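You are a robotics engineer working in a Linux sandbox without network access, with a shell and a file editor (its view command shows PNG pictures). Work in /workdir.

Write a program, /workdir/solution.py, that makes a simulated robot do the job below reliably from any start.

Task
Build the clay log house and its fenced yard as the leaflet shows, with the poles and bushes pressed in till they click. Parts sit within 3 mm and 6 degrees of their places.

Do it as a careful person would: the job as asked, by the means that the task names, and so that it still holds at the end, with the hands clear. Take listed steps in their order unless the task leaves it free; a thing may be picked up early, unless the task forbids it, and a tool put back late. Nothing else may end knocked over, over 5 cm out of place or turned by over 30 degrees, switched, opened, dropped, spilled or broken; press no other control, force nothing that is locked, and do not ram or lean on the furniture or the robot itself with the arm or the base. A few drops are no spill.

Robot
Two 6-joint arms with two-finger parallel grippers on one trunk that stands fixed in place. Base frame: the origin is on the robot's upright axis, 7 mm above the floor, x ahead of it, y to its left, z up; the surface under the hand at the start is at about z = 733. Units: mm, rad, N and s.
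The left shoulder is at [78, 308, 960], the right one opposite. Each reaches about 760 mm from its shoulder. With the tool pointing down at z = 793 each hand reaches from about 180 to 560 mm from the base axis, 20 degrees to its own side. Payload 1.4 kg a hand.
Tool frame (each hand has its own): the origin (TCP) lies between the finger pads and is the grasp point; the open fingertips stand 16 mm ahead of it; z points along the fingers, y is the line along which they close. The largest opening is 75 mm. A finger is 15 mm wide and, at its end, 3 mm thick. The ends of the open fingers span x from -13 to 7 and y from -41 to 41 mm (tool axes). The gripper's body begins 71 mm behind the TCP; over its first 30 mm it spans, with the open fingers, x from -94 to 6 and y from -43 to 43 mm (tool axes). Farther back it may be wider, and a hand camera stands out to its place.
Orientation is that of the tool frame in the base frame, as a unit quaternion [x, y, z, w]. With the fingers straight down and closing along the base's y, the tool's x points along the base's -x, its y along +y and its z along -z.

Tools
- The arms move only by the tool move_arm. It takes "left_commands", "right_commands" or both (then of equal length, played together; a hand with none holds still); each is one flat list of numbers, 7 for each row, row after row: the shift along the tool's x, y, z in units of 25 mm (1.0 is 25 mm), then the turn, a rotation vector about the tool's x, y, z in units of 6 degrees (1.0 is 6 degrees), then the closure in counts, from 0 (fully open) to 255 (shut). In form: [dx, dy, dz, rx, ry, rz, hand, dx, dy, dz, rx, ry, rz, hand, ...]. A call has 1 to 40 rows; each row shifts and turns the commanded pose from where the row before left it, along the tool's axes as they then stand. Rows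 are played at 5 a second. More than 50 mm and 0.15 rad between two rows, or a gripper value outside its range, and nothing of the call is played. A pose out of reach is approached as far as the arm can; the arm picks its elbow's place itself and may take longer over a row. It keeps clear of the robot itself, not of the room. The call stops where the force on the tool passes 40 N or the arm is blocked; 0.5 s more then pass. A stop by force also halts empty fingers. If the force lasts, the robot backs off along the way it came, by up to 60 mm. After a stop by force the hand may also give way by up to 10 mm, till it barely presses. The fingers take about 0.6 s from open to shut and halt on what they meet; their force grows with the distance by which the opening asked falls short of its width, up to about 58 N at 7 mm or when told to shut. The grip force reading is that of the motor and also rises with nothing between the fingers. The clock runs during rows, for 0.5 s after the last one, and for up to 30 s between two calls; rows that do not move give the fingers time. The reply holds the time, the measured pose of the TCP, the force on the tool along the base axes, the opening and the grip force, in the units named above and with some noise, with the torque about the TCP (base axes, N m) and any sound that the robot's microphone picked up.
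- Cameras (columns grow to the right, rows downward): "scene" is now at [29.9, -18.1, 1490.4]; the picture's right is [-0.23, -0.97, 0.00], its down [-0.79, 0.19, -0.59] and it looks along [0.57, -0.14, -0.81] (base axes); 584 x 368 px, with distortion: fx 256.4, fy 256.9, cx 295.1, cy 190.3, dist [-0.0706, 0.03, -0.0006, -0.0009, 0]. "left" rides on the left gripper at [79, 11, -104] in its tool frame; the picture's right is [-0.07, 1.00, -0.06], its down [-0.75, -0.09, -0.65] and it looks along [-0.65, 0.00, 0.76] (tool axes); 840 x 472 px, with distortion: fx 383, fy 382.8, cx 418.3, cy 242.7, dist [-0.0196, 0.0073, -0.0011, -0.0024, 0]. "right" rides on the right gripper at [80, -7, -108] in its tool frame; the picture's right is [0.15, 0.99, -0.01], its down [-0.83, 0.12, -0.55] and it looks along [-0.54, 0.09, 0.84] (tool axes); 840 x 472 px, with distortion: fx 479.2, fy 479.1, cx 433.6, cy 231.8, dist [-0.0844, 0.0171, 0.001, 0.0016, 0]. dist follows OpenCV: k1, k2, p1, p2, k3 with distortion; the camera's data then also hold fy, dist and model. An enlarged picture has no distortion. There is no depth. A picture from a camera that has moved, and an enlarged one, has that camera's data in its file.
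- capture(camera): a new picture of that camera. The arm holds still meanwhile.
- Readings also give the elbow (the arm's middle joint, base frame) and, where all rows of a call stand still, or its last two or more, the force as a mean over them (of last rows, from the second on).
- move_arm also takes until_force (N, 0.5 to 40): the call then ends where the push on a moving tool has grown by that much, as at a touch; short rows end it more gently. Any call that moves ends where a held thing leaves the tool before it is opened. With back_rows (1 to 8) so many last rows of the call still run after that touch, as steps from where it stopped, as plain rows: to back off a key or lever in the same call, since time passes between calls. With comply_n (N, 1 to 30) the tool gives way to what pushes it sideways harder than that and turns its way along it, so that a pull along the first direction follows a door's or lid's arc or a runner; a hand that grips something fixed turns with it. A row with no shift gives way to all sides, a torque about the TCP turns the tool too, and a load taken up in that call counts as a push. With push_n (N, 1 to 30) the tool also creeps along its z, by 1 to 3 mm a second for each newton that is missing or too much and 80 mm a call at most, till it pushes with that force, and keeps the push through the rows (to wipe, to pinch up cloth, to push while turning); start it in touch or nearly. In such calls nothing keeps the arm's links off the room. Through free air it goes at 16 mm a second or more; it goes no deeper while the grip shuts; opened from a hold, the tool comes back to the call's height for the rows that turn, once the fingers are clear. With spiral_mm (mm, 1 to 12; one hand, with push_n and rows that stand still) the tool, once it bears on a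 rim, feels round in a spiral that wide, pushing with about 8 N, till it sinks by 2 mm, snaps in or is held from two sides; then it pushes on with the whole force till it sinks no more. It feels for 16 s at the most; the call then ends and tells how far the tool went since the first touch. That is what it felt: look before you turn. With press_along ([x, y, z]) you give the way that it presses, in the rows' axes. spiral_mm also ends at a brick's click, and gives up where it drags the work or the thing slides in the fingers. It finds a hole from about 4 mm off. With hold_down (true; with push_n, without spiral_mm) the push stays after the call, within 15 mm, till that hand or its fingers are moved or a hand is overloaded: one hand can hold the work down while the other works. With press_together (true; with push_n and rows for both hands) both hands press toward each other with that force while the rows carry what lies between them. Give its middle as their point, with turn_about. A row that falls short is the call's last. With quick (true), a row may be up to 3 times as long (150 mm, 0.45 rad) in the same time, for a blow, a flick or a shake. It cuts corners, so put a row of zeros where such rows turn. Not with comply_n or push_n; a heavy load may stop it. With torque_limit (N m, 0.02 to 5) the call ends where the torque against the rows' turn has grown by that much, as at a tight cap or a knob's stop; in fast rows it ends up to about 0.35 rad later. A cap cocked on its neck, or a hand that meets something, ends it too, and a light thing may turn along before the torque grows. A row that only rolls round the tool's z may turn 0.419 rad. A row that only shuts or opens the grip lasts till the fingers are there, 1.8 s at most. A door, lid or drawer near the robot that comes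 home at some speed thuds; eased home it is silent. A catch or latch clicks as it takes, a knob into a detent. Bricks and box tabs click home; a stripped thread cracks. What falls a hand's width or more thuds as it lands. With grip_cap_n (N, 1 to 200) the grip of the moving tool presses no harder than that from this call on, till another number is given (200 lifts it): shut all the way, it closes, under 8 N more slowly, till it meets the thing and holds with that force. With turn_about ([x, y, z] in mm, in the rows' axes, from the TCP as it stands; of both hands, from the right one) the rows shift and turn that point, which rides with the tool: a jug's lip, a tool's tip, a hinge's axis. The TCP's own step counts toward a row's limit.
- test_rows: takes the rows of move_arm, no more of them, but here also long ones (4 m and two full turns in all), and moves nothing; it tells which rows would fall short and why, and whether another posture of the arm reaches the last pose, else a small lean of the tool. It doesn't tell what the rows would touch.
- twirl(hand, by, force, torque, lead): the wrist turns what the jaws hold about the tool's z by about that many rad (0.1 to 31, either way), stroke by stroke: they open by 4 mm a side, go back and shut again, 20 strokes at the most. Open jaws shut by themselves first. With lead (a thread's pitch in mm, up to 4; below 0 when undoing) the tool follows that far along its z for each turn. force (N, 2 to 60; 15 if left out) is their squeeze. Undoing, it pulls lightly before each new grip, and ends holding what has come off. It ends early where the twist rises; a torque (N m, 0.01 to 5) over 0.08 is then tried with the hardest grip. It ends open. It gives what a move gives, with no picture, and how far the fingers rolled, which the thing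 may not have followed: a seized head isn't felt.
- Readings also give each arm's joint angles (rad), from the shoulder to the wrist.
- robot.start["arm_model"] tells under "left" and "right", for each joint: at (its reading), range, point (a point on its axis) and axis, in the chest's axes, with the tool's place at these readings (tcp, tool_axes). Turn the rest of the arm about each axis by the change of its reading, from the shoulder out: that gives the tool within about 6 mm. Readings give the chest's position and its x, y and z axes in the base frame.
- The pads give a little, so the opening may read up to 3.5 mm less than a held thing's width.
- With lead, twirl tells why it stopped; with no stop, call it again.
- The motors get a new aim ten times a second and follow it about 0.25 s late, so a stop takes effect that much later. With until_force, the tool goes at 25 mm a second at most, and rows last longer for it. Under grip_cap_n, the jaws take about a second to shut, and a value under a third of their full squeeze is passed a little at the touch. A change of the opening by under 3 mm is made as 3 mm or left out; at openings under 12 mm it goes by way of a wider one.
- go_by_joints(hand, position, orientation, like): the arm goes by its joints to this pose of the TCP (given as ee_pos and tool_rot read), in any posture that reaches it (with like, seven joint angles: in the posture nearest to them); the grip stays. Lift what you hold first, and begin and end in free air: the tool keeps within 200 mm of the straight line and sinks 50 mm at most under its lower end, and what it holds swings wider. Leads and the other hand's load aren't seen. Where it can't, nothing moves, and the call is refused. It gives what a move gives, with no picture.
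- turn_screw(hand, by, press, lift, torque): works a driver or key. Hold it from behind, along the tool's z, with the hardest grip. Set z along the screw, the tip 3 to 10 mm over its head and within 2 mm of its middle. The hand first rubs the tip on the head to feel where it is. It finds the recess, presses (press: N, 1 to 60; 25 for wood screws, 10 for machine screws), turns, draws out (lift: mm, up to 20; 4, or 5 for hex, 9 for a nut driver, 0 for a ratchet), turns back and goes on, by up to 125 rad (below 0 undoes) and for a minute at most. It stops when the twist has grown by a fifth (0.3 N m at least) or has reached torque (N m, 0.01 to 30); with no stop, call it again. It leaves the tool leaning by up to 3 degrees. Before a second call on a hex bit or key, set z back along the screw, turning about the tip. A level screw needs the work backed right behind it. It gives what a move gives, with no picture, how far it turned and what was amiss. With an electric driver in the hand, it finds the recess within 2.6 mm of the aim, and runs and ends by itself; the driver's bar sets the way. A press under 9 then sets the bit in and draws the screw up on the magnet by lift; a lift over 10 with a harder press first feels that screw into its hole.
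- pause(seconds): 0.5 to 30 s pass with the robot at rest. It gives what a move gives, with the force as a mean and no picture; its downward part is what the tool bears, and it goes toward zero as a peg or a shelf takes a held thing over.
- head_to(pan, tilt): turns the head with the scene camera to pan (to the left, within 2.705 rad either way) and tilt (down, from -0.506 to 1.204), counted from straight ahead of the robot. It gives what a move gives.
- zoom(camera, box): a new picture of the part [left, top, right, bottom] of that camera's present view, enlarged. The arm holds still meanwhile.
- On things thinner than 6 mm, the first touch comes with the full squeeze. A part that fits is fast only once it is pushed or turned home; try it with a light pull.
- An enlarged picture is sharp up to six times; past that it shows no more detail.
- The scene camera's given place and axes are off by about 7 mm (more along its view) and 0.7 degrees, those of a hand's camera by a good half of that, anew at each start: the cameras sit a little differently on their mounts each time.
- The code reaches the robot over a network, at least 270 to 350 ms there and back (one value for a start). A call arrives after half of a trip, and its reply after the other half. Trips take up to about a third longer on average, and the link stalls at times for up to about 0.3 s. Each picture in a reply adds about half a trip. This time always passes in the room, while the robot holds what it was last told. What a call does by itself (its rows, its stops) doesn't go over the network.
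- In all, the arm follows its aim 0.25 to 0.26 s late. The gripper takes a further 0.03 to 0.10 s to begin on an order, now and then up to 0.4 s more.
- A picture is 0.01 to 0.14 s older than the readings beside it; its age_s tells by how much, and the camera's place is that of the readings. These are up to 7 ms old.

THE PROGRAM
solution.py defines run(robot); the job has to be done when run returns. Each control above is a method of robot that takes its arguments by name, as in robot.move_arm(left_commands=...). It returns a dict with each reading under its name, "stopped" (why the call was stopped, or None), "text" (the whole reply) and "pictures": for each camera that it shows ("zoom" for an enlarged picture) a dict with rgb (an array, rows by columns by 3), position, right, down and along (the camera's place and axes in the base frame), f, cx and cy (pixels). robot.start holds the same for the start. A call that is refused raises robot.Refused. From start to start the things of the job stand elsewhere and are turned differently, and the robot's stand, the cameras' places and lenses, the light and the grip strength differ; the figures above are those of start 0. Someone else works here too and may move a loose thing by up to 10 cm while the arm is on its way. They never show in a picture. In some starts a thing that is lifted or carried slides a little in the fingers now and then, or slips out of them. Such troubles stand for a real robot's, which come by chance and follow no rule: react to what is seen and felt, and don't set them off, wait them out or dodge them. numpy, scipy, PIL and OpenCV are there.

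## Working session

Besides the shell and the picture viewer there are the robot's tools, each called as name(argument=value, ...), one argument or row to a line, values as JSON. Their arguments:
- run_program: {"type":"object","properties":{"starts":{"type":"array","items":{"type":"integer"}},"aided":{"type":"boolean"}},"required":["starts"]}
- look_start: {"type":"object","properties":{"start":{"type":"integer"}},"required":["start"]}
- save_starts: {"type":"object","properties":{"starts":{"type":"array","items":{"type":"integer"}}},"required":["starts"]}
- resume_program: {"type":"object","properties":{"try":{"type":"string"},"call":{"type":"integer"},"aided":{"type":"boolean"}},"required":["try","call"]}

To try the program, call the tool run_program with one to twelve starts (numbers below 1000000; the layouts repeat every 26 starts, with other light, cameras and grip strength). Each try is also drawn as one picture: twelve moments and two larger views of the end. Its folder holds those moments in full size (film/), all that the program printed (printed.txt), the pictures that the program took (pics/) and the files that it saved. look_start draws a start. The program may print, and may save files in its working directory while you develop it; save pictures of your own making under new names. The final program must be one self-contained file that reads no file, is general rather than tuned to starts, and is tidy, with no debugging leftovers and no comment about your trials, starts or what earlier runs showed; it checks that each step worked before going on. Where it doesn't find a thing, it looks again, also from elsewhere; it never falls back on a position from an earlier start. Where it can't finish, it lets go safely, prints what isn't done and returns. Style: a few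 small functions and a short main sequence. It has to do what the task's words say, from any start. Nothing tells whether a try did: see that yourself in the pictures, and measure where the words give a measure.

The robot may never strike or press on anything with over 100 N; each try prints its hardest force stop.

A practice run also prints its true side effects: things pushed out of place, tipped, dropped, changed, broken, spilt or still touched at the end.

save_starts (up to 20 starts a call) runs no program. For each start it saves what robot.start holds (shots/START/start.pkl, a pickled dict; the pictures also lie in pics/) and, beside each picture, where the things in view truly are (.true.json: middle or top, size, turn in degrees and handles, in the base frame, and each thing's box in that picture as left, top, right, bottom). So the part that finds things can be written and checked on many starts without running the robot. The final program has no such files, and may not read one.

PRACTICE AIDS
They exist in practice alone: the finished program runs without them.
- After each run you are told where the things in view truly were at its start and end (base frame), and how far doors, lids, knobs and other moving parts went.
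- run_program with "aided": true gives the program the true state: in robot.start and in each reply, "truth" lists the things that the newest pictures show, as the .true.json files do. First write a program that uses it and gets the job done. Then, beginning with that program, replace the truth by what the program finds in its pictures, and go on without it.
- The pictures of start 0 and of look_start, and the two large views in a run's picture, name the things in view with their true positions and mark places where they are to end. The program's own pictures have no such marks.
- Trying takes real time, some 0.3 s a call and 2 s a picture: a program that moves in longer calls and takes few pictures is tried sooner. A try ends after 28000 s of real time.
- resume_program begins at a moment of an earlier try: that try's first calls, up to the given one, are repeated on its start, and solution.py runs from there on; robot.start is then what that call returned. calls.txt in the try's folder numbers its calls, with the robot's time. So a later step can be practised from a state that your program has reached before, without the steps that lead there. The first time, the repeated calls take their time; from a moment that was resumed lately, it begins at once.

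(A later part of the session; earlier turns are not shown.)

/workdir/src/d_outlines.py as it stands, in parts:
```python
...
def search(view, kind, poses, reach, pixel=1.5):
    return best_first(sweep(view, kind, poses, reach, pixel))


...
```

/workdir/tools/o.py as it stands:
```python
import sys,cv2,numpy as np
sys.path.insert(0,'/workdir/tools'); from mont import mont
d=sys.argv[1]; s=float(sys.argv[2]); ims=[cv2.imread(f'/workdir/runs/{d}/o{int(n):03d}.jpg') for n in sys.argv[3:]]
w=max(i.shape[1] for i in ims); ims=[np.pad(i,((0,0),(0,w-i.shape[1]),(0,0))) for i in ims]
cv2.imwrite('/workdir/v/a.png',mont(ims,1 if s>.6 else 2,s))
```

View /workdir/v/a.png

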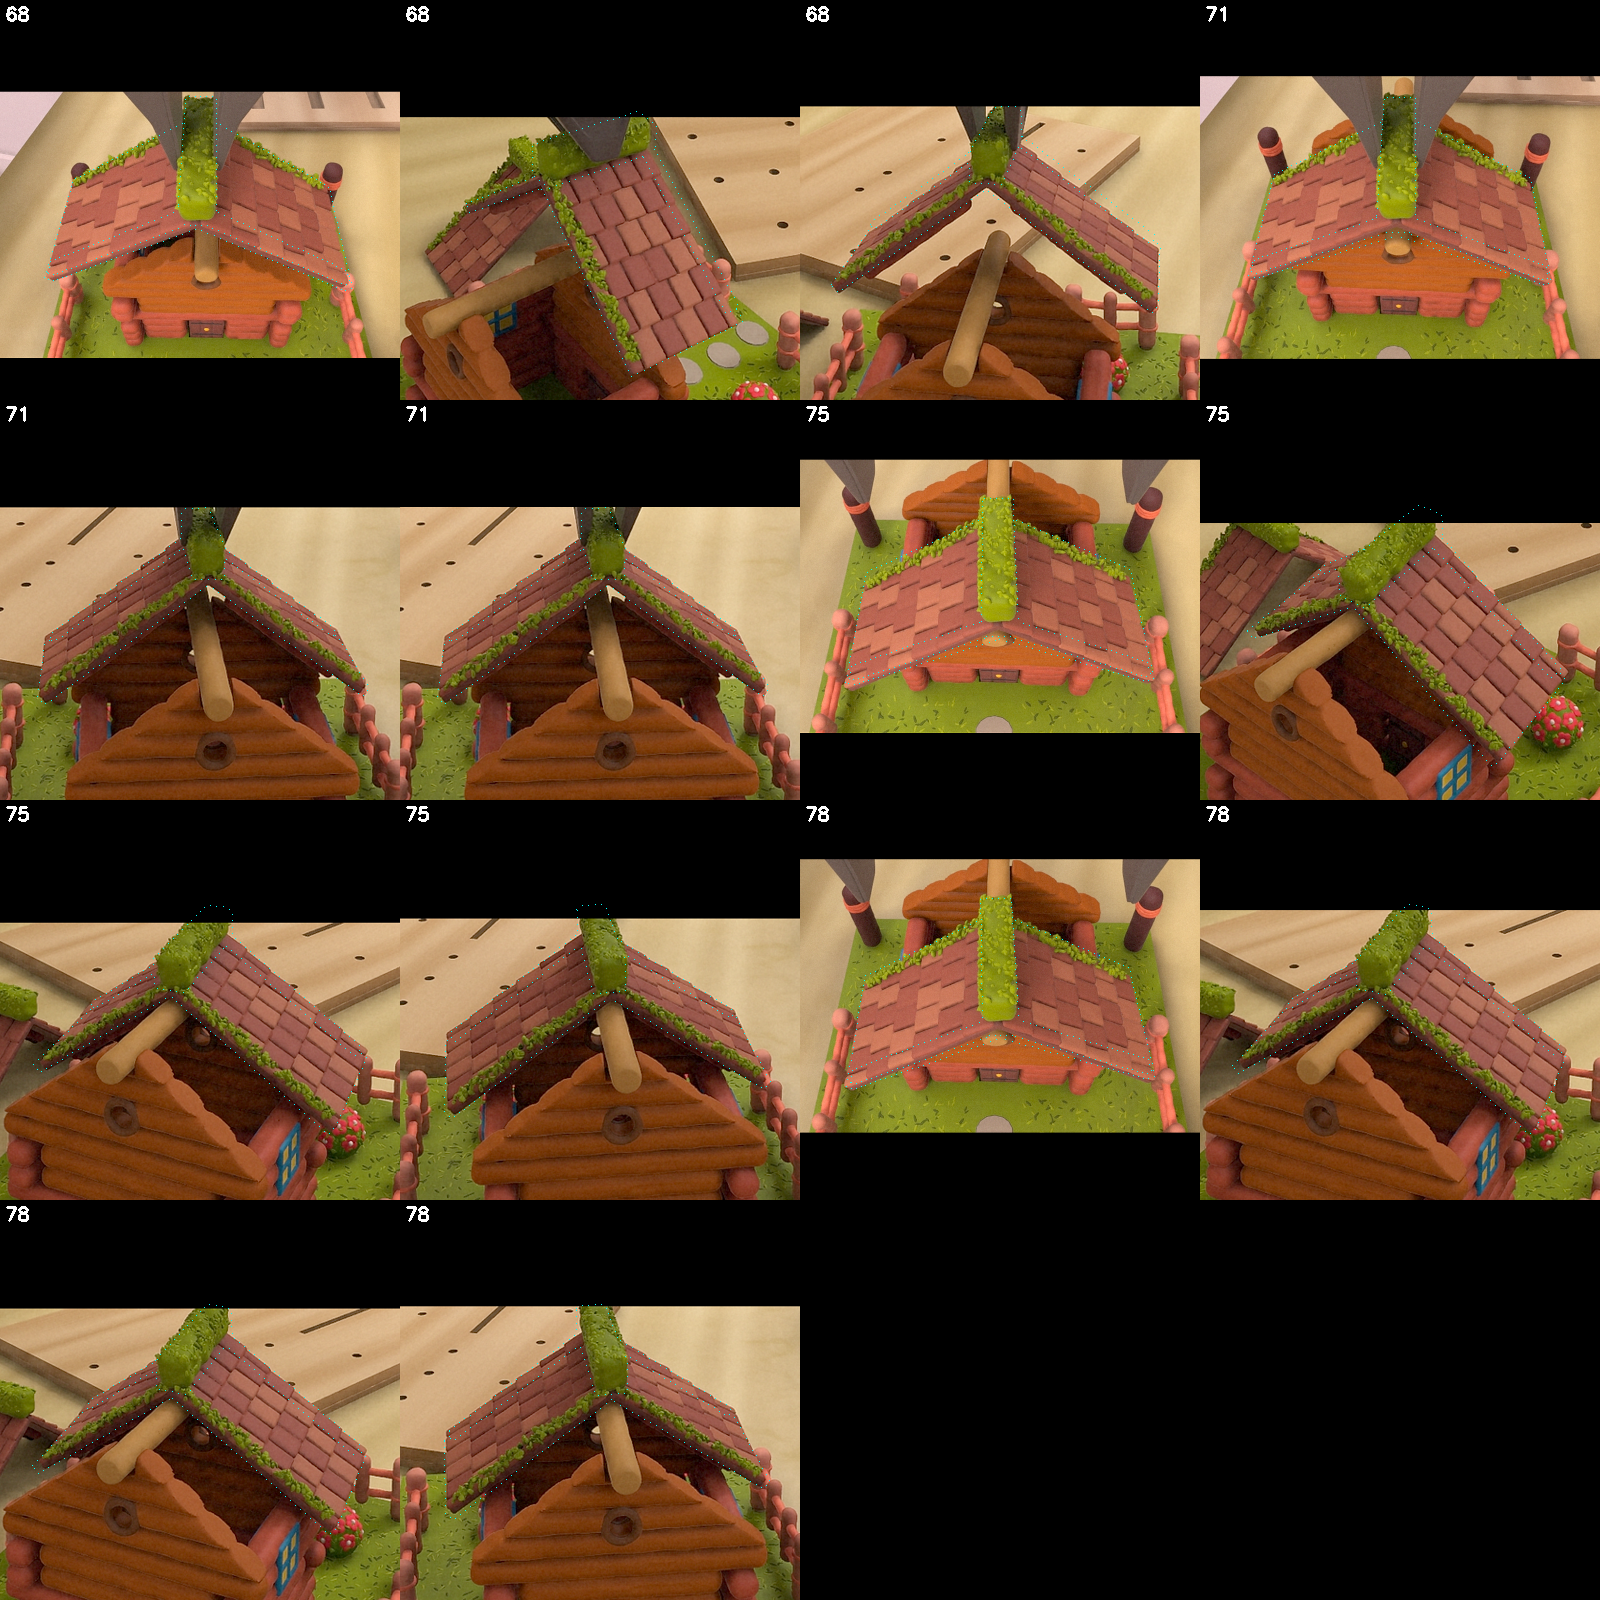

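```bash
cd /workdir && for r in 033_start2 033_start3; do echo == $r; grep -v "  lawn " runs/$r/dbg.txt | awk '/===== bush/{f=1} /===== window/{f=0} f' | cut -c1-170; done; grep "  lawn " runs/033_start5/dbg.txt | tail -5
```

```text
== 033_start2
[488 704s] ===== bush
[495 715s] located #37 bush 0.3 [  6.2  -4.    8.5 -33.9 -90.7  -0. ] 0.35 0.52 
[501 723s] located #38 bush 0.3 [  8.5   7.4   6.5  58.3 -60.1  -0. ] 0.55 0.47 
[510 736s] gripped [-0.2 -0.3 -0.5 -0.3  0.   0. ] 20.9
[511 738s] fetched bush right 4.85
[515 742s] located #39 bush 0.3 [-0.2  0.1 -1.2  0.8 -0.1  0. ] 0.44 
[518 746s]  trim [-2.6 -1.  -6.8  0.   0.9 -0.1]
[520 750s]  landed [ 0.9 -1.3 -1.4 -0.1 -0.2 -0.4] [-0.5, 0.2, 4.4]
[521 751s]  probed [ 0.2 -0.7  4.5  0.1  0.2 -0.4] [-1.2, -1.6, 10.8]
[524 756s]  landed [-1.4  0.5 -7.   0.1 -0.2  0.1] [-0.2, -0.9, 3.8]
[525 758s]  pushed 10 [-2.6  0.1 -1.4  0.2  0.4  0. ] [5.1, 2.0, 9.8] []
[526 759s]  pushed 18 [-3.1  0.9 -2.4  0.2  0.7  0. ] [3.4, 1.3, 17.5] []
[527 761s]  pushed 26 [-3.4  0.7 -4.2  0.   0.9  0. ] [2.5, 1.4, 23.2] ['heard: snap']
ckpt 531
[531 768s] ===== bush
[537 775s] located #40 bush 0.3 [ 0.6 -1.1 -2.7 -0.4  1.3 -0. ] 0.49 0.43 
[541 782s] gripped [-1.4  0.2 -0.8  0.1  0.2  0. ] 22.7
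[542 784s] fetched bush right 2.85
[558 806s] located #41 bush 0.3 [ -1.4   1.6  -0.2 -34.4  -8.    0. ] 0.40 0.44 
[563 813s] gripped [ 0.3 -0.  -0.7  0.1  0.1 -0.1] 21.2
[564 815s] fetched bush right 2.74
[568 819s] located #42 bush 0.3 [-0.7  0.1  1.2 -0.3 -0.6  0. ] 0.44 
[571 824s]  trim [-1.3 -1.2 -8.3 -0.1  0.4  0.4]
[573 827s]  landed [ 1.5 -0.4 -0.7 -0.2 -0.1 -0.1] [-0.7, -1.2, 6.1]
[574 829s]  probed [ 1.5  1.7  5.7 -0.1  0.   0.2] [-3.2, -1.8, 8.9]
[577 833s]  landed [ 0.8  0.7 -0.8 -0.2 -0.1  0.1] [-1.4, -1.7, 7.8]
[578 835s]  probed [-0.6  0.8  5.8 -0.   0.2  0.1] [-3.4, -0.8, 8.0]
[580 836s] located #43 bush 0.3 [ 1.2  0.3  0.1  0.2 -0.  -0. ] 0.44 
[583 841s]  landed [-0.3 -0.2 -7.8 -0.1  0.3  0.1] [-0.7, -0.2, 4.5]
[584 842s]  pushed 10 [-1.5  0.8 -1.5  0.3  0.4  0.2] [2.6, 2.0, 9.3] []
[585 844s]  pushed 18 [-3.2  1.7 -2.7  0.4  0.8  0. ] [1.3, 1.9, 14.3] []
[586 846s]  pushed 26 [-6.4  4.  -6.3  0.6  1.2  0.1] [2.9, 1.1, 21.8] ['heard: snap']
ckpt 590
[590 852s] ===== pole
[597 860s] located #44 pole 0.55 [ 2.3 -2.8 -3.1 -0.7 -0.8 -9.8] 0.46 0.56 0.60 0.57 
[601 867s] gripped [-0.9 -1.  -0.2 -0.1  0.1 -0.1] 10.8
[602 870s] fetched pole right 0.01
[608 876s] located #45 pole 0.69 [-1.3 -0.3  0.4  0.9  0.7  0. ] 0.68 0.68 0.69 0.69 
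[610 880s]  trim [-0.2 -1.4 -8.4 -0.4  0.5  0. ]
[612 884s]  landed [ 0.2 -0.6 -6.  -0.  -0.3 -0.1] [-1.0, 1.2, 6.3]
[613 885s]  pushed 10 [ 1.1 -0.8  0.3 -0.   0.  -0.1] [2.0, 3.4, 11.8] []
[614 887s]  pushed 18 [ 2.1 -0.7 -1.4 -0.  -0.2  0. ] [-1.5, -1.0, 17.4] []
[615 889s]  pushed 26 [ 3.1 -1.2 -2.9  0.  -0.4  0.1] [-1.2, 0.4, 22.3] ['heard: snap']
ckpt 619
[619 896s] ===== pole
[624 902s] located #46 pole 0.63 [ 2.7 -1.9 -3.4 -0.6 -0.3  6.3] 0.48 0.66 0.66 0.65 
[631 912s] gripped [ 0.7  0.2 -0.6 -0.1 -0.   0.1] 11.2
[632 914s] fetched pole right 0.46
[640 924s] located #47 pole 0.67 [-0.4  0.3 -0.8  0.2  0.1  0. ] 0.67 0.67 0.68 0.68 
[642 928s]  trim [-2.  -1.6 -9.5 -0.3  0.7  0.6]
[644 931s]  landed [ 0.9 -0.4 -6.8  0.  -0.1  0.2] [0.0, 0.4, 1.9]
[645 933s]  pushed 10 [ 1.9  0.2 -0.9  0.1 -0.2  0.2] [3.1, 3.8, 9.3] []
[646 935s]  pushed 18 [ 3.6  0.7 -3.2  0.5 -0.7  0.2] [3.1, 2.9, 18.2] ['heard: snap']
ckpt 650
== 033_start3
[509 749s] ===== bush
[516 758s] located #38 bush 0.3 [  7.3  -2.7   6.9 -11.2 -99.9  -0. ] 0.48 0.53 
[524 773s] gripped [ 0.1 -0.6  0.9 -0.4  0.3 -0.1] 22.6
[525 775s] fetched bush right 5.89
[535 788s] located #39 bush 0.3 [-0.6 -1.6  2.6 -2.4  1.5  0. ] 0.51 0.42 
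[543 800s] gripped [ 0.3 -0.4  0.8  0.  -0.1 -0.1] 21.3
[544 802s] fetched bush right 3.54
[548 806s] located #40 bush 0.3 [ 0.6  0.4 -1.   0.5 -0.6 -0. ] 0.42 
[551 811s]  trim [-1.5 -1.4 -7.5  0.2  0.6  0.3]
[553 814s]  landed [-0.3  0.2 -7.3  0.  -0.1  0.1] [-0.1, -0.5, 2.0]
[554 816s]  pushed 10 [-0.   1.6 -1.4  0.3  0.   0.1] [-0.6, -1.4, 8.7] []
[555 817s]  pushed 18 [ 0.5  2.2 -2.5  0.5  0.1  0.2] [-0.9, -0.5, 15.0] []
[556 819s]  pushed 26 [ 0.6  3.  -4.6  0.6  0.1  0.1] [-0.2, -0.1, 20.0] ['heard: snap']
ckpt 560
[560 825s] ===== bush
[568 843s] located #41 bush 0.3 [  7.2  -7.4   6.3 -59.3 -59.6   0. ] 0.48 0.37 
[576 856s] gripped [-0.9  1.   0.2  0.  -0.1  0.1] 21.9
[577 858s] fetched bush right 3.28
[593 879s] located #42 bush 0.3 [ 0.3 -1.1 -0.1  0.   0.4 -0. ] 0.48 0.47 
[597 886s] gripped [ 0.2  0.5 -1.  -0.1 -0.2  0.1] 21.5
[598 888s] fetched bush right 3.57
[602 893s] located #43 bush 0.3 [ 1.   1.4 -0.7  0.1 -0.6  0. ] 0.48 
[605 898s]  trim [-1.7 -0.6 -5.4  0.   0.6  0.4]
[607 901s]  landed [-0.7  0.2 -7.4  0.5  0.2 -0.1] [-0.5, 0.2, 7.8]
[608 902s]  pushed 10 [-0.3  0.7 -0.4  0.2  0.  -0. ] [2.7, 1.8, 8.8] []
[609 904s]  pushed 18 [ 0.3  3.  -1.9  0.5  0.4  0.3] [0.0, -1.4, 15.2] []
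[610 906s]  pushed 26 [-1.1  3.9 -3.8  0.6  0.3  0.1] [-0.5, -0.4, 20.9] ['heard: snap']
ckpt 614
[614 912s] ===== pole
[619 918s] located #44 pole 0.58 [ 2.3 -3.9 -2.  -0.8 -0.3  0.4] 0.45 0.59 0.59 0.60 
[625 926s] gripped [ 0.9  0.4 -0.6 -0.1  0.2  0.1] 10.8
[626 929s] fetched pole right 0.46
[632 936s] located #45 pole 0.64 [-0.6 -0.1 -1.2  1.3  0.1  0. ] 0.62 0.63 0.64 0.63 
[634 940s]  trim [ 0.1  0.7 -2.9  0.4  0.1  0. ]
[636 943s]  landed [-0.5 -0.3 -2.6  0.2  0.1 -0.1] [-2.4, -3.0, 2.3]
[637 945s]  probed [ 0.6 -1.7 -1.8 -0.1 -0.4  0. ] [1.6, 1.3, 7.6]
[638 946s]  pushed 10 [ 1.1 -1.1 -2.1 -0.3 -0.2  0. ] [3.1, 3.6, 9.6] []
[639 948s]  pushed 18 [ 1.7 -2.7 -4.3 -0.5 -0.7  0.1] [1.1, 3.2, 14.2] []
[640 950s]  pushed 26 [ 3.9 -5.3 -8.8 -0.9 -1.   0.2] [-0.9, 1.8, 21.4] ['heard: snap']
ckpt 644
[644 956s] ===== pole
[649 963s] located #46 pole 0.62 [ 2.5 -3.1 -2.9 -0.6 -0.5  3.3] 0.45 0.64 0.64 0.64 
[653 970s] gripped [-1.7 -1.5 -2.7 -0.3  0.3  0.1] 11.0
[654 972s] fetched pole right 0.04
[660 980s] located #47 pole 0.69 [-2.3 -0.1  0.2  0.5  1.  -0. ] 0.70 0.70 0.70 0.70 
[662 984s]  trim [-1.3  0.1 -7.8  0.3  0.5  0.3]
[664 987s]  landed [-0.8  0.8 -0.6  0.2  0.4  0.1] [1.1, 0.6, 5.9]
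[665 988s]  probed [-1.3  0.5  5.5  0.2  0.5  0.1] [0.9, -0.2, 9.1]
[668 993s]  landed [ 0.4  0.6 -1.   0.3  0.2  0. ] [-0.1, 0.2, 6.5]
[669 994s]  probed [-0.1  0.4  5.5  0.3  0.2  0. ] [1.1, 0.3, 9.3]
[673 998s] located #48 pole 0.67 [-0.3  0.1  0.5 -0.   0.6  0. ] 0.67 0.67 0.67 0.67 
[675 1002s]  landed [-0.2  0.1 -7.3  0.2  0.1  0.1] [-0.2, -0.5, 4.7]
[676 1004s]  pushed 10 [-0.5 -1.4 -1.6 -0.1  0.2 -0. ] [0.3, -0.6, 7.9] []
[677 1006s]  pushed 18 [-1.5 -2.3 -3.  -0.2  0.2  0.2] [1.2, -0.7, 15.3] []
[678 1008s]  pushed 26 [-0.7 -3.3 -5.6 -0.7  0.1  0.1] [0.1, 0.1, 22.8] ['heard: snap']
ckpt 682
[396 599s]  lawn left [-4.2 -1.3 -1.6 -0.3  0.2 -0.3]
[405 614s]  lawn right [-0.4  0.7  0.4  0.4  0.1 -0. ]
[406 614s]  lawn left [-4.1 -1.3 -1.6 -0.3  0.2 -0.3]
[454 691s]  lawn right [-0.8  1.3 -0.1  0.1 -0.2 -0. ]
[485 746s]  lawn right [ 0.8  0.2  0.1  0.1 -0.2 -0.3]
```

```bash
cd /workdir && python3 tools/o.py 033_start5 0.5 31 33 34 35 36
```

```text
(no output)
```

View /workdir/v/a.png

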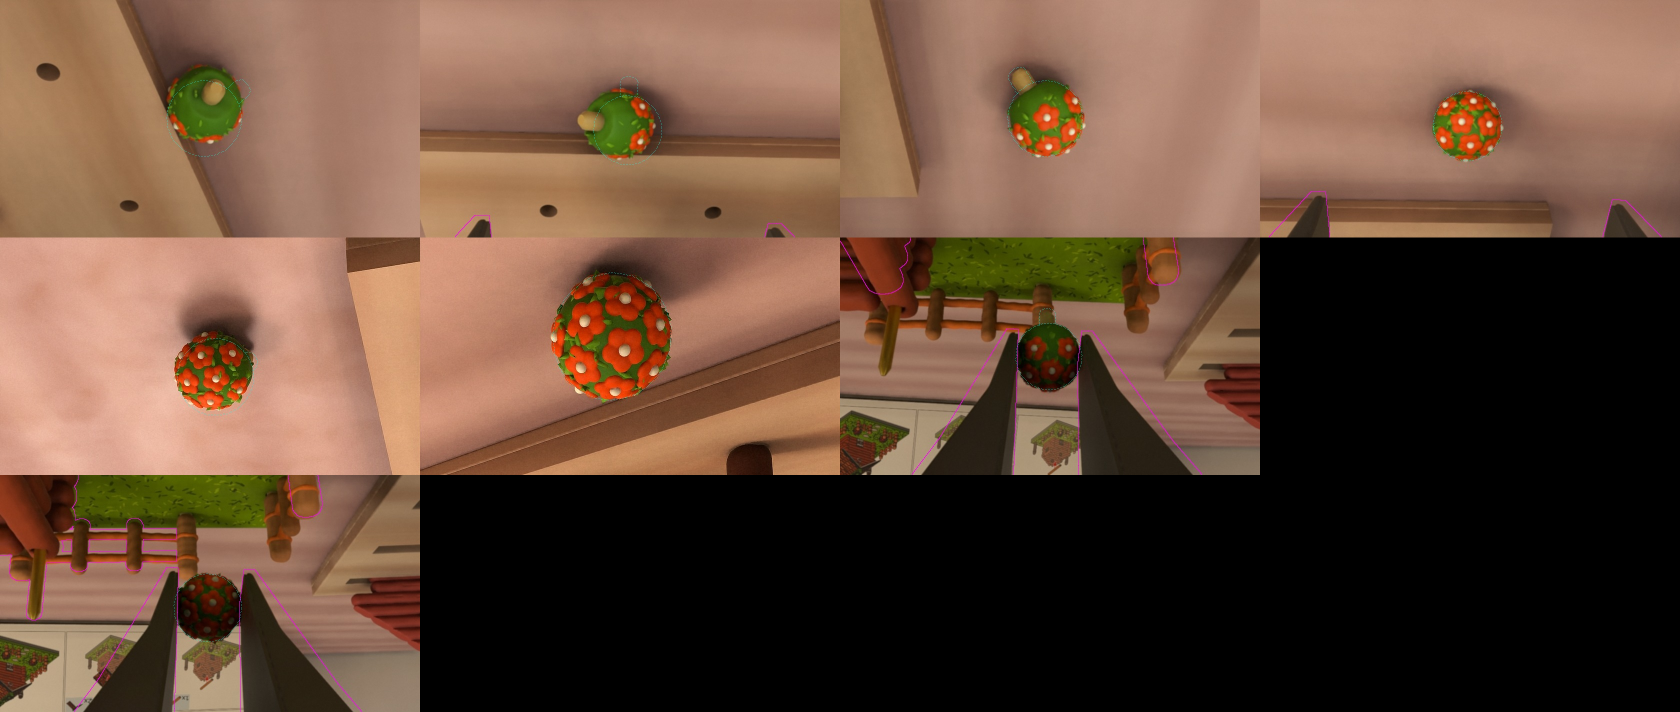

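```bash
cd /workdir && grep -v "  lawn " runs/033_start3/dbg.txt | awk '/===== door$/{f=1} /===== doorway/{f=0} /===== beam/{f=1} f' | cut -c1-200
```

```text
[235 351s] ===== door
[240 359s] located #11 door 0.64 [ 6.1 -2.7 -3.8 -0.5  0.9  1. ] 0.27 0.67 0.68 0.68 true[-3.7  1.5  3.2] yaw -1 tilt 0/1
[244 366s] gripped [-0.4  1.1  0.3  0.1 -0.   0.1] 5.1
[245 368s] fetched door right 0.03
[252 376s] located #12 door 0.69 [ 0.3  0.1  0.4  0.2 -1.3  0.3] 0.69 0.20 0.69 0.23 true[-0.1 -0.5 -1.1] yaw -0 tilt 12/12
[254 381s]  trim [-2.1 -1.5 -8.7 -0.3  0.7  0.1]
[256 384s]  landed [ 1.6  0.4 -4.1 -0.1 -0.  -0.3] [-0.7, -0.2, 3.1]
[258 387s]  pushed 5 [ 0.7  0.7 -0.   0.5 -0.1 -0.1] [2.3, 2.4, 8.1] []
[263 392s] located #13 door 0.5 [ 0.3  2.4 -0.6 -4.1 -0.1  0.4] 0.50 0.51 0.55 0.54 true[-0.2 -1.1  0.6] yaw -0 tilt 10/4
[268 399s] located #14 door 0.54 [ 0.7 -1.4 -0.3 -3.5  0.1  0.1] 0.51 0.57 0.55 0.56 true[-0.9 -0.3  0.9] yaw -0 tilt 10/8
[268 399s] TROUBLE Trouble('the door has not stayed in its place') release < place_part | 
ckpt 268
[275 409s] sought #15 door 0.37 [344.3 -14.7 768.1   1.6  -1.8  87.9] true[-0.3 -1.8  0.4] yaw -0 tilt 10/2
[290 424s]  loose roof half False 0.56 [ 529.  -210.3  791.4]
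[290 424s]  loose roof half False 0.46 [ 467.8 -477.3  782.9]
[290 424s]  loose beam False 0.65 [ 398.7 -364.4  766.2]
[290 424s]  loose bush False 0.48 [ 224.1 -295.9  766.5]
[290 424s]  loose bush False 0.45 [ 245.1 -214.   768. ]
[290 424s] surveyed; missing [] wall [676.    5.9]
[290 424s] arrangement []
[295 454s] located #16 door 0.48 [-1.1  1.1  3.  -0.8  1.2 -0.3] 0.49 0.42 0.41 0.43 true[ 0.7 -2.9 -2.6] yaw -0 tilt 10/1
[301 461s] located #17 door 0.56 [ 2.2 -0.9 -3.9 -2.1 -0.1  2.6] 0.38 0.35 0.37 0.59 true[-1.7 -2.4  1.2] yaw -3 tilt 10/3
[309 473s] gripped [ 2.9 -2.2  1.1 -0.2 -0.8 -0.1] 5.1
[310 475s] fetched door left 0.61
[316 481s] located #18 door 0.52 [-3.8 -0.5  5.4 -0.1  0.6 -0.1] 0.37 0.51 0.54 0.55 true[-2.3  0.8 -1.4] yaw -0 tilt 15/14
[318 485s]  trim [-0.9  1.8 -6.9 -0.2  0.3 -0.4]
[320 489s]  landed [ 0.5 -0.4 -3.8 -0.1  0.1 -0.3] [-0.5, 1.1, 5.1]
[322 492s]  pushed 5 [ 2.2  1.4  0.4 -0.1 -0.5 -0. ] [-0.7, 2.9, 6.1] []
[328 498s] located #19 door 0.65 [ 1.  -0.1 -0.3 -0.9 -0.  -1.1] 0.65 0.66 0.66 0.66 true[-0.8 -0.1  0.3] yaw 1 tilt 0/1
ckpt 328
[824 1214s] ===== beam
[829 1222s] located #63 beam 0.72 [-6.7 -2.4 -3.8 -0.2  0.3 -0.1] 0.17 0.76 0.76 0.76 true[3.7 2.  2.6] yaw 0 tilt 29/3
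[829 1222s] TROUBLE Stuck('no beam can be brought to its place') next_move < <lambda> < fetch < place_part | 
ckpt 829
[834 1228s] sought #64 beam 0.63 [ 391.7 -369.7  762.7    3.1    1.5   33.4] true[5.1 2.7 0.7] yaw -0 tilt 29/3
[849 1233s]  loose roof half False 0.55 [ 527.2 -209.9  791. ]
[849 1233s]  loose roof half False 0.46 [ 468.3 -478.   782.2]
[849 1233s] surveyed; missing [] wall [676.    5.9]
[849 1233s] arrangement []
[853 1257s] located #65 beam 0.74 [ 0.3  0.7 -0.2 -0.3  0.   0. ] 0.74 0.74 0.74 0.74 true[4.9 2.  0.9] yaw -0 tilt 29/3
[856 1262s] gripped [-0.6 -0.3 -0.3 -0.1  0.1  0. ] 8.4
[857 1264s] fetched beam right 3.53
[861 1268s] located #66 beam 0.69 [ 2.2  0.2 -2.5 -0.  -0.3  0.4] 0.69 0.69 0.69 0.69 true[ 0.3 -1.2 -0.3] yaw 0 tilt 24/1
[863 1272s]  trim [-0.8 -0.5 -8.3 -0.   0.8  0.3]
[865 1275s]  landed [-0.7  0.3 -6.4 -0.1  0.   0.2] [0.2, 1.2, 2.6]
[868 1280s]  landed [-0.4  0.2 -6.1 -0.1  0.1 -0.2] [0.6, 1.1, 4.4]
[869 1282s]  pushed 5 [-0.6 -0.1 -0.4 -0.1  0.1 -0.3] [-1.2, -0.7, 5.6] []
[874 1286s] located #67 beam 0.66 [ 0.6  0.3  0.   0.1 -0.   0. ] 0.66 0.64 0.65 0.65 true[ 0.4 -0.9 -0. ] yaw -0 tilt 15/0
ckpt 874
[874 1286s] ===== roof half
[879 1294s] located #68 roof half 0.38 [ 7.2 -2.4 -1.5  2.  -3.4 -0.2] 0.22 0.34 0.39 0.39 true[-2.8  1.4 -0.5] yaw -0 tilt 0/2
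[886 1304s] gripped [-0.4  0.7 -1.   0.1  0.2  0.2] 11.2
[887 1306s] fetched roof half right 0.42
[893 1313s] located #69 roof half 0.49 [-0.4 -0.6 -2.9 -0.7 -0.6  0.8] 0.50 0.50 0.50 0.50 true[-0.4  0.   0.1] yaw -0 tilt 1/2
[895 1317s]  trim [ 1.1  1.4  4.   1.  -0.4 -0. ]
[897 1321s]  landed [-0.2 -0.2 -5.  -0.2  0.2  0. ] [-0.1, 1.1, 0.6]
[898 1322s]  pushed 5 [-0.2  0.3 -1.   0.2  0.   0. ] [-0.9, -2.4, 3.5] []
[903 1327s] located #70 roof half 0.54 [ 0.6  0.2  0.8  0.4 -1.5 -0.2] 0.52 0.52 0.54 0.54 true[-0.9  0.5 -0.9] yaw 0 tilt 0/2
ckpt 903
[903 1327s] ===== roof half
[909 1335s] located #71 roof half 0.51 [-0.7 -4.8 -4.3 -1.3  0.9 -1. ] 0.31 0.54 0.53 0.55 true[-0.2  2.   1.9] yaw 0 tilt 0/2
[912 1340s] gripped [-1.4  0.9  0.4 -0.   0.3 -0. ] 11.2
[913 1343s] fetched roof half right 0.15
[921 1352s] located #72 roof half 0.38 [-1.1  2.1 -1.6  0.9  0.1  0.2] 0.37 0.39 0.39 0.39 true[-0.5 -0.4  0.9] yaw 0 tilt 1/2
[923 1355s] located #73 roof half 0.39 [-1.8  1.9 -0.4 -0.3  0.1 -0.2] 0.40 0.40 0.40 0.40 0.40 true[ 1.3 -0.8 -0.3] yaw 1 tilt 1/2
[925 1359s]  trim [ 2.9  1.9  7.3  1.1 -0.9 -0.1]
[927 1362s]  landed [-0.4  0.1 -4.1 -0.1  0.2 -0.1] [3.7, 3.7, 2.1]
[928 1364s]  pushed 5 [-1.1 -0.1 -0.6 -0.3  0.3 -0.1] [4.2, 3.9, 9.3] []
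[935 1372s] located #74 roof half 0.46 [-0.5 -2.2  0.5 -1.3  0.1  0. ] 0.47 0.50 0.49 0.49 true[ 0.5  0.8 -0.6] yaw -0 tilt 0/1
ckpt 935
[935 1372s] ===== back [('yard rack', array([118., 101.,   0.,   0.,   0.,  -0.]))]
[947 1392s] hauled [124.6  -4.4] [126.5  -4.7   2.2  -0.2  -0.5   0.1] [-4.4, -0.3, 0.8]
[953 1399s]  rack 0.8073193 [-8.6 -3.4  0.   0.   0.  -2. ]
[953 1399s] ===== back [('yard rack', array([  0., 109.,   0.,   0.,   0.,   2.]))]
[963 1416s] hauled [  8.3 118.2] [  5.2 120.4   3.9   0.5   0.8   0.5] [-4.7, -2.1, 0.6]
[969 1424s]  rack 0.77631843 [ 1.5 -3.2  0.   0.   0.   0. ]
[969 1424s] ===== back []
```

```bash
cd /workdir && cat > tools/probes.py <<'E'
import sys,re,glob,collections
out=collections.defaultdict(list)
for d in sys.argv[1:]:
  for f in sorted(glob.glob(f'/workdir/runs/{d}*/dbg.txt')):
    kind=None; cur=[]
    for l in open(f):
        m=re.search(r'===== (.*)',l)
        if m:
            if cur: out[kind].append(f.split('/')[3].replace('_start','/')+' '+' '.join(cur))
            kind=m.group(1); cur=[]
        m=re.search(r' (landed|probed|pushed \d+) \[(.*?)\]',l)
        if m:
            v=list(map(float,m.group(2).split())); t=m.group(1)
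            cur.append({'l':f'L({v[0]:.1f},{v[1]:.1f}){v[2]:.1f}'}.get(t[0]) or ('p' if t=='probed' else 'P')+f'{v[2]:.1f}'+'!'*('snap' in l))
        if 'TROUBLE' in l: cur.append('TROUBLE')
    if cur: out[kind].append(f.split('/')[3].replace('_start','/')+' '+' '.join(cur))
for k,v in out.items():
    print(k)
    for x in v: print('   ',x[:230])
E
python3 tools/probes.py 029 03
```

```text
lower side wall
    029/1 L(-0.4,0.7)-7.1 P-1.0
    029/1 L(-0.4,-0.1)-6.0 P-1.1
    029/13 L(-0.5,-1.0)-7.9 P-0.9
    029/13 L(0.5,0.2)-10.7 P-1.0
    029/2 TROUBLE L(0.1,0.3)-6.7 P32.9 P30.8 P26.8 L(0.0,0.6)-6.9 P32.8 P29.4 P26.7 L(-1.0,0.5)-7.8 P32.0 P31.0 P26.2 L(0.5,0.7)-8.0 P32.1 P29.7 P26.0 L(0.2,-1.5)-0.6 p58.5 L(-0.4,-0.2)-7.5 P32.2 P31.3 P26.4 L(-0.5,0.6)-6.7 P32.0 P30.
    030/1 L(-2.1,2.3)-0.0 p59.3 L(0.9,-1.6)-0.4 p58.7 L(-1.7,1.3)-1.5 p43.8 P-1.9
    030/1 L(0.1,1.6)-0.1 p58.0 L(0.1,2.1)-0.3 p57.6 L(-0.4,-0.8)-5.4 P-1.5
    030/5 L(0.6,-0.3)-9.3 P-1.0
    030/5 L(0.7,0.1)-7.2 P-1.1
    033/2 L(-0.4,1.0)-6.6 P-1.5
    033/2 L(-0.3,0.4)-7.3 P-1.5
    033/3 L(0.2,0.7)-5.5 P-1.5
    033/3 L(-0.1,0.3)-4.5 P-0.8
    033/5 L(-1.0,0.1)-4.7 P-0.6
    033/5 L(0.7,-0.0)-8.9 P-0.7
door
    029/1 L(1.2,0.4)-3.6 P0.1 P2.8 P1.6 L(-0.9,0.3)3.2 p12.7 L(0.7,-1.5)-0.9 p7.6 L(2.4,0.2)-7.5 P-0.2 TROUBLE TROUBLE TROUBLE
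    029/13 L(-0.4,0.1)-3.6 P-0.1
    030/1 L(0.4,0.3)-3.7 P-0.4
    030/5 L(2.4,0.3)-3.9 P-0.0
    033/2 L(0.8,-0.5)-4.3 P-0.0
    033/3 L(1.6,0.4)-4.1 P-0.0 TROUBLE L(0.5,-0.4)-3.8 P0.4
    033/5 L(-0.7,-1.5)-0.3 p8.0 L(0.5,0.3)-3.8 P0.0
doorway wall
    029/13 TROUBLE L(1.0,-0.2)-1.0 p31.9 L(-1.7,0.3)-8.7 P-1.0
    030/1 L(-0.3,0.4)-8.2 P-1.1
    030/5 L(0.1,0.2)-8.2 P-0.7
    033/2 L(0.1,0.4)-2.5 p18.4 P-0.9
    033/3 L(-0.7,0.5)-8.2 P-0.4
    033/5 L(-0.9,0.1)-7.1 P-0.9
plain end wall
    029/13 L(0.3,4.1)-0.0 L(-0.4,0.3)-3.8 P-1.9
    030/1 L(-0.4,0.3)-4.8 P-2.1
    030/5 L(2.0,-1.2)-1.1 p30.9 L(-1.5,1.6)-0.4 p30.9 L(-1.1,2.2)0.9 p32.2 L(-0.8,-1.3)-8.6 P-1.6
    033/2 L(-0.4,1.1)-1.1 p31.4 L(-0.5,1.1)-0.8 p31.4 L(0.4,0.1)-6.9 P-1.8
    033/3 L(-0.1,-1.2)0.2 p32.4 L(-0.3,0.9)-7.5 P-0.5
    033/5 L(-0.4,0.6)-5.5 P-1.6
short fence
    029/13 L(0.4,-0.7)-8.0 P-0.4
    029/13 TROUBLE TROUBLE TROUBLE
    030/1 L(1.4,1.1)-0.6 p6.7 L(1.3,1.0)-0.7 p6.5 L(0.3,-1.0)-1.9 p5.4 L(-0.9,-0.2)-5.6 P-1.4
    030/1 L(0.1,-0.5)-7.9 P-0.2
    030/5 L(-0.2,0.3)-4.6 P-0.1
    030/5 L(-0.5,-0.2)-8.0 P-0.2
    033/2 L(-0.2,0.1)-6.4 P0.1
    033/2 L(-0.5,-0.4)-8.1 P-0.2
    033/3 L(0.4,-0.4)-8.0 P-0.4
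    033/3 L(0.1,-0.5)-7.8 P-0.1
    033/5 L(-0.1,0.5)-2.2 p-0.7 P0.3
    033/5 L(0.4,-0.1)-7.1 P-0.1
long fence
    030/1 L(0.4,-0.5)-7.0 P-0.3
    030/1 L(-1.0,-0.9)-1.3 p6.1 L(-0.4,0.1)-2.3 p-1.0 P-0.3
    030/5 L(0.6,-1.0)-8.9 P-1.2
    030/5 TROUBLE TROUBLE
    033/2 L(0.5,0.4)-7.5 P-0.4
    033/2 L(-0.4,-0.4)-7.7 P-0.3
    033/3 L(0.5,-0.3)-7.3 P0.4
    033/3 L(-0.3,0.5)-8.2 P-0.3
    033/5 L(-0.1,0.3)-8.0 P-0.2
    033/5 L(1.0,0.4)-7.9 P-0.0
bush
    030/1 TROUBLE
    031/1 L(0.8,0.8)-7.7 P-1.6 P-3.9!
    031/1 L(0.2,-0.5)-5.2 P-2.7 P-4.1 P-7.3!
    033/2 L(0.9,-1.3)-1.4 p4.5 L(-1.4,0.5)-7.0 P-1.4 P-2.4 P-4.2!
    033/2 L(1.5,-0.4)-0.7 p5.7 L(0.8,0.7)-0.8 p5.8 L(-0.3,-0.2)-7.8 P-1.5 P-2.7 P-6.3!
    033/3 L(-0.3,0.2)-7.3 P-1.4 P-2.5 P-4.6!
    033/3 L(-0.7,0.2)-7.4 P-0.4 P-1.9 P-3.8!
    033/5 TROUBLE L(0.8,0.8)-1.8 p3.9 P2.8 P-0.7 P-5.8 TROUBLE TROUBLE TROUBLE
aside roof half
    030/3 TROUBLE
    030/3 TROUBLE
    030/3 TROUBLE
drag lawn [ 6.3 34.6] left short fence [ 6.3 34.6]
    030/5 TROUBLE
pole
    031/1 L(-2.7,-2.0)-0.6 p5.3 L(0.8,0.5)-0.5 p4.8 L(0.6,0.7)-5.2 P-2.6 P-5.5 P-10.5!
    031/1 L(-0.5,0.2)-1.0 p4.0 L(-0.7,2.8)-1.3 p4.4 L(1.4,0.8)-2.7 p-1.0 P-2.1 P-3.2 P-7.0!
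    033/2 L(0.2,-0.6)-6.0 P0.3 P-1.4 P-2.9!
    033/2 L(0.9,-0.4)-6.8 P-0.9 P-3.2!
    033/3 L(-0.5,-0.3)-2.6 p-1.8 P-2.1 P-4.3 P-8.8!
    033/3 L(-0.8,0.8)-0.6 p5.5 L(0.4,0.6)-1.0 p5.5 L(-0.2,0.1)-7.3 P-1.6 P-3.0 P-5.6!
window wall
    031/1 L(-0.2,0.4)-5.0 P-1.3
    031/1 L(0.8,-0.5)-7.4 P-1.4
    033/2 L(-0.2,0.6)-9.1 P-0.5
    033/2 L(-0.5,0.8)-7.3 P-1.7
    033/3 L(0.1,0.8)-9.2 P-0.4
    033/3 L(0.2,0.6)-4.5 P-0.7
gable
    031/1 L(-0.5,-0.5)-6.0 P-1.4
    031/1 L(-0.9,0.1)1.1 p-2.0 P-1.6
    033/2 L(1.2,-0.7)8.9 p14.2 L(0.4,-0.9)8.6 p13.9 L(0.8,0.2)-2.4 p-1.4 P-2.1
    033/2 L(0.6,1.2)0.3 p6.0 L(-0.3,0.7)0.7 p6.1 L(0.5,0.9)0.5 p6.0 L(0.1,-0.1)-6.4 P-1.3
    033/3 L(0.6,0.6)-1.5 p-1.1 P-1.8
    033/3 L(-1.8,0.1)6.3 p11.3 L(-2.1,-1.7)6.1 p11.2 L(2.4,0.6)1.6 p6.3 L(0.8,0.2)1.4 p6.7 L(-3.1,0.3)8.5 p13.7 L(1.8,-1.0)-4.2 P-2.3
beam
    031/1 L(-0.3,-0.3)-3.3 P2.9 P1.7 P0.9 TROUBLE TROUBLE TROUBLE
    032/1 L(1.5,0.7)-4.1 P-0.1
    033/2 L(0.0,-0.8)-6.0 P-0.3
    033/3 TROUBLE L(-0.7,0.3)-6.4 L(-0.4,0.2)-6.1 P-0.4
roof half
    032/1 L(-0.4,0.2)-6.2 P-2.3
    032/1 L(-0.3,0.4)-6.5 P-2.8
    033/2 L(-1.3,-0.1)0.1 L(-1.0,-0.4)0.2 L(1.1,0.2)-2.4 L(-0.1,0.0)-2.6 p1.6 P2.1 P1.4 TROUBLE L(-3.8,3.1)13.9 L(-2.6,3.0)14.1 L(-0.3,0.9)15.9 p21.2 L(-0.7,1.0)15.4 p20.9 L(0.3,0.9)15.0 p20.3 L(0.7,0.7)14.9 p20.4 L(0.1,1.6)15.3 p20.5
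    033/3 L(-0.2,-0.2)-5.0 P-1.0
    033/3 L(-0.4,0.1)-4.1 P-0.6
```

```bash
cd /workdir && export OMP_NUM_THREADS=1 OPENBLAS_NUM_THREADS=1; (timeout 550 python3 dev/t21.py 1 2 > /tmp/m0.txt 2>&1 & timeout 550 python3 dev/t21.py 3 4 > /tmp/m1.txt 2>&1; wait); cat /tmp/m0.txt /tmp/m1.txt | cut -c1-220
```

```text
1 lower side wall [417. 122.] 0 [0. 1. 0.]  0s
1 lower side wall [391. -75.] 18 [0. 1. 0.] pass:left 3s
1 door [410.  91.] 0 [0. 1. 0.] FAIL no door can be brought to its place next_move<<lambda><fetch<place_part takings Counter({'left': 7, 'right': 2}) 17s
1 doorway wall [431. 358.] 14 [0. 1. 0.] pass:left 1s
1 plain end wall [450. 124.] 0 [0. 1. 0.] pass:left 1s
1 short fence [ 380. -231.] 14 [0. 1. 0.]  0s
1 short fence [ 394. -238.] 14 [0. 1. 0.] pass:right 1s
1 long fence [ 387. -215.] 14 [0. 1. 0.] lay:roof[480,-360] 2s
1 long fence [ 433. -226.] 14 [0. 1. 0.] pass:right 1s
1 bush [ 245. -266.] 0 [-0.8  0.   0.6] lay:bush[247,-295] 4s
1 bush [348. -14.] 18 [-0.8  0.   0.6] FAIL no bush can be brought to its place next_move<<lambda><fetch<place_part takings Counter() 1s
1 pole [ 383. -219.] 14 [-1.  0.  0.]  1s
1 pole [490. -93.] 0 [-1.  0.  0.] pass:right 5s
1 window wall [431. 158.] 0 [0. 1. 0.]  0s
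1 window wall [401. 139.] 0 [0. 1. 0.] pass:left 2s
1 gable [510. 244.] 14 [0. 1. 0.]  0s
1 gable [471. 116.] 0 [0. 1. 0.] pass:left 2s
1 beam [ 453. -210.] 14 [0. 0. 1.]  0s
1 roof half [ 379. -501.] 0 [ 0.   0.7 -0.7]  1s
1 roof half [ 354. -246.] 14 [ 0.   0.7 -0.7] FAIL no roof half can be brought to its place next_move<<lambda><fetch<place_part takings Counter({'right': 32, 'left': 2}) 22s
2 lower side wall [292.  16.] 18 [0. 1. 0.]  0s
2 lower side wall [375.  12.] 18 [0. 1. 0.] pass:left 2s
2 door [ 439. -280.] 14 [0. 1. 0.] FAIL no door can be brought to its place next_move<<lambda><fetch<place_part takings Counter({'right': 6}) 16s
2 doorway wall [335. -79.] 18 [0. 1. 0.] pass:left FAIL the left arm finds no clear way travel<park<take<fitting_hold<place_part 2s
2 plain end wall [394. 139.] 0 [0. 1. 0.] pass:left FAIL the left arm finds no clear way travel<park<take<fitting_hold<place_part 2s
2 short fence [218. -47.] 0 [0. 1. 0.]  0s
2 short fence [316. -48.] 18 [0. 1. 0.] pass:left pass:right FAIL the right arm finds no clear way travel<park<take<fitting_hold<place_part 23s
2 long fence [294. -49.] 18 [0. 1. 0.]  0s
2 long fence [358. -65.] 18 [0. 1. 0.] pass:left 1s
2 bush [ 263. -240.] 0 [-0.8  0.   0.6]  1s
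2 bush [ 347. -161.] 0 [-0.8  0.   0.6]  1s
2 pole [ 357. -164.] 0 [-1.  0.  0.]  1s
2 pole [447. 166.] 0 [-1.  0.  0.] pass:left FAIL the left arm finds no clear way travel<park<take<fitting_hold<place_part 5s
2 window wall [416. 248.] 14 [0. 1. 0.]  0s
2 window wall [383. 128.] 0 [0. 1. 0.] pass:left 2s
2 gable [547. 278.] 14 [0. 1. 0.]  0s
2 gable [416. 134.] 0 [0. 1. 0.] pass:left FAIL the right arm finds no clear way travel<examine<fitting_hold<place_part 34s
2 beam [ 327. -226.] 0 [0. 0. 1.]  0s
2 roof half [ 521. -246.] 14 [1. 0. 0.]  1s
2 roof half [365. 117.] 0 [-1.  0.  0.] FAIL no roof half can be brought to its place next_move<<lambda><fetch<place_part takings Counter({'left': 8, 'right': 4}) 21s
3 lower side wall [381. 211.] 0 [0. 1. 0.]  0s
3 lower side wall [387. 138.] 0 [0. 1. 0.] pass:left 2s
3 door [ 387. -327.] 14 [0. 1. 0.] FAIL no door can be brought to its place next_move<<lambda><fetch<place_part takings Counter({'right': 23}) 17s
3 doorway wall [378. 228.] 0 [0. 1. 0.] pass:left 2s
3 plain end wall [449. 356.] 14 [0. 1. 0.] pass:left FAIL the left arm finds no clear way travel<park<take<fitting_hold<place_part 2s
3 short fence [ 236. -100.] 0 [0. 1. 0.]  0s
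3 short fence [307. -77.] 18 [0. 1. 0.] pass:right FAIL the right arm finds no clear way travel<park<take<fitting_hold<place_part 2s
3 long fence [ 432. -258.] 14 [0. 1. 0.]  0s
3 long fence [ 367. -296.] 14 [0. 1. 0.] pass:right 1s
3 bush [ 296. -156.] 0 [-0.8  0.   0.6]  1s
3 bush [214. -90.] 0 [-0.8  0.   0.6] lay:bush[428,-210] 7s
3 pole [447. -46.] 18 [-1.  0.  0.]  1s
3 pole [410. -91.] 18 [-1.  0.  0.] FAIL no pole can be brought to its place next_move<<lambda><fetch<place_part takings Counter() 2s
3 window wall [533. 261.] 0 [0. 1. 0.]  0s
3 window wall [459. 129.] 0 [0. 1. 0.] pass:left 3s
3 gable [377. 223.] 0 [0. 1. 0.]  0s
3 gable [406. 172.] 0 [0. 1. 0.] pass:left 2s
3 beam [ 403. -191.] 14 [0. 0. 1.]  0s
3 roof half [ 476. -224.] 14 [-1.  0.  0.]  0s
3 roof half [ 447. -225.] 14 [ 0.   0.7 -0.7] FAIL no roof half can be brought to its place next_move<<lambda><fetch<place_part takings Counter({'right': 30}) 22s
4 lower side wall [419.  21.] 18 [0. 1. 0.]  0s
4 lower side wall [342.  34.] 18 [0. 1. 0.] pass:right 3s
4 door [352. 202.] 0 [0. 1. 0.] FAIL no door can be brought to its place next_move<<lambda><fetch<place_part takings Counter({'left': 38, 'right': 4}) 17s
4 doorway wall [354. 220.] 0 [0. 1. 0.] pass:left FAIL the left arm finds no clear way travel<park<take<fitting_hold<place_part 1s
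4 plain end wall [ 418. -140.] 14 [0. 1. 0.] pass:right 2s
4 short fence [441. 183.] 0 [0. 1. 0.]  0s
4 short fence [414. 186.] 0 [0. 1. 0.] pass:left pass:right 16s
4 long fence [486. 360.] 14 [0. 1. 0.]  0s
4 long fence [357. 217.] 0 [0. 1. 0.] pass:left 1s
4 bush [ 421. -125.] 14 [-0.8  0.   0.6]  1s
4 bush [406. -92.] 14 [-0.8  0.   0.6]  1s
4 pole [430.  -7.] 18 [-1.  0.  0.]  0s
4 pole [406. -59.] 18 [-1.  0.  0.] FAIL no pole can be brought to its place next_move<<lambda><fetch<place_part takings Counter() 2s
4 window wall [ 420. -230.] 14 [0. 1. 0.]  0s
4 window wall [ 383. -171.] 14 [0. 1. 0.] pass:right 2s
4 gable [ 349. -241.] 14 [0. 1. 0.]  0s
4 gable [ 392. -126.] 14 [0. 1. 0.] pass:right pass:left 30s
4 beam [292. 184.] 0 [0. 0. 1.]  0s
4 roof half [402. 194.] 0 [ 0.  -0.7 -0.7]  0s
4 roof half [483. 158.] 0 [-1.  0.  0.] pass:left 1s
```

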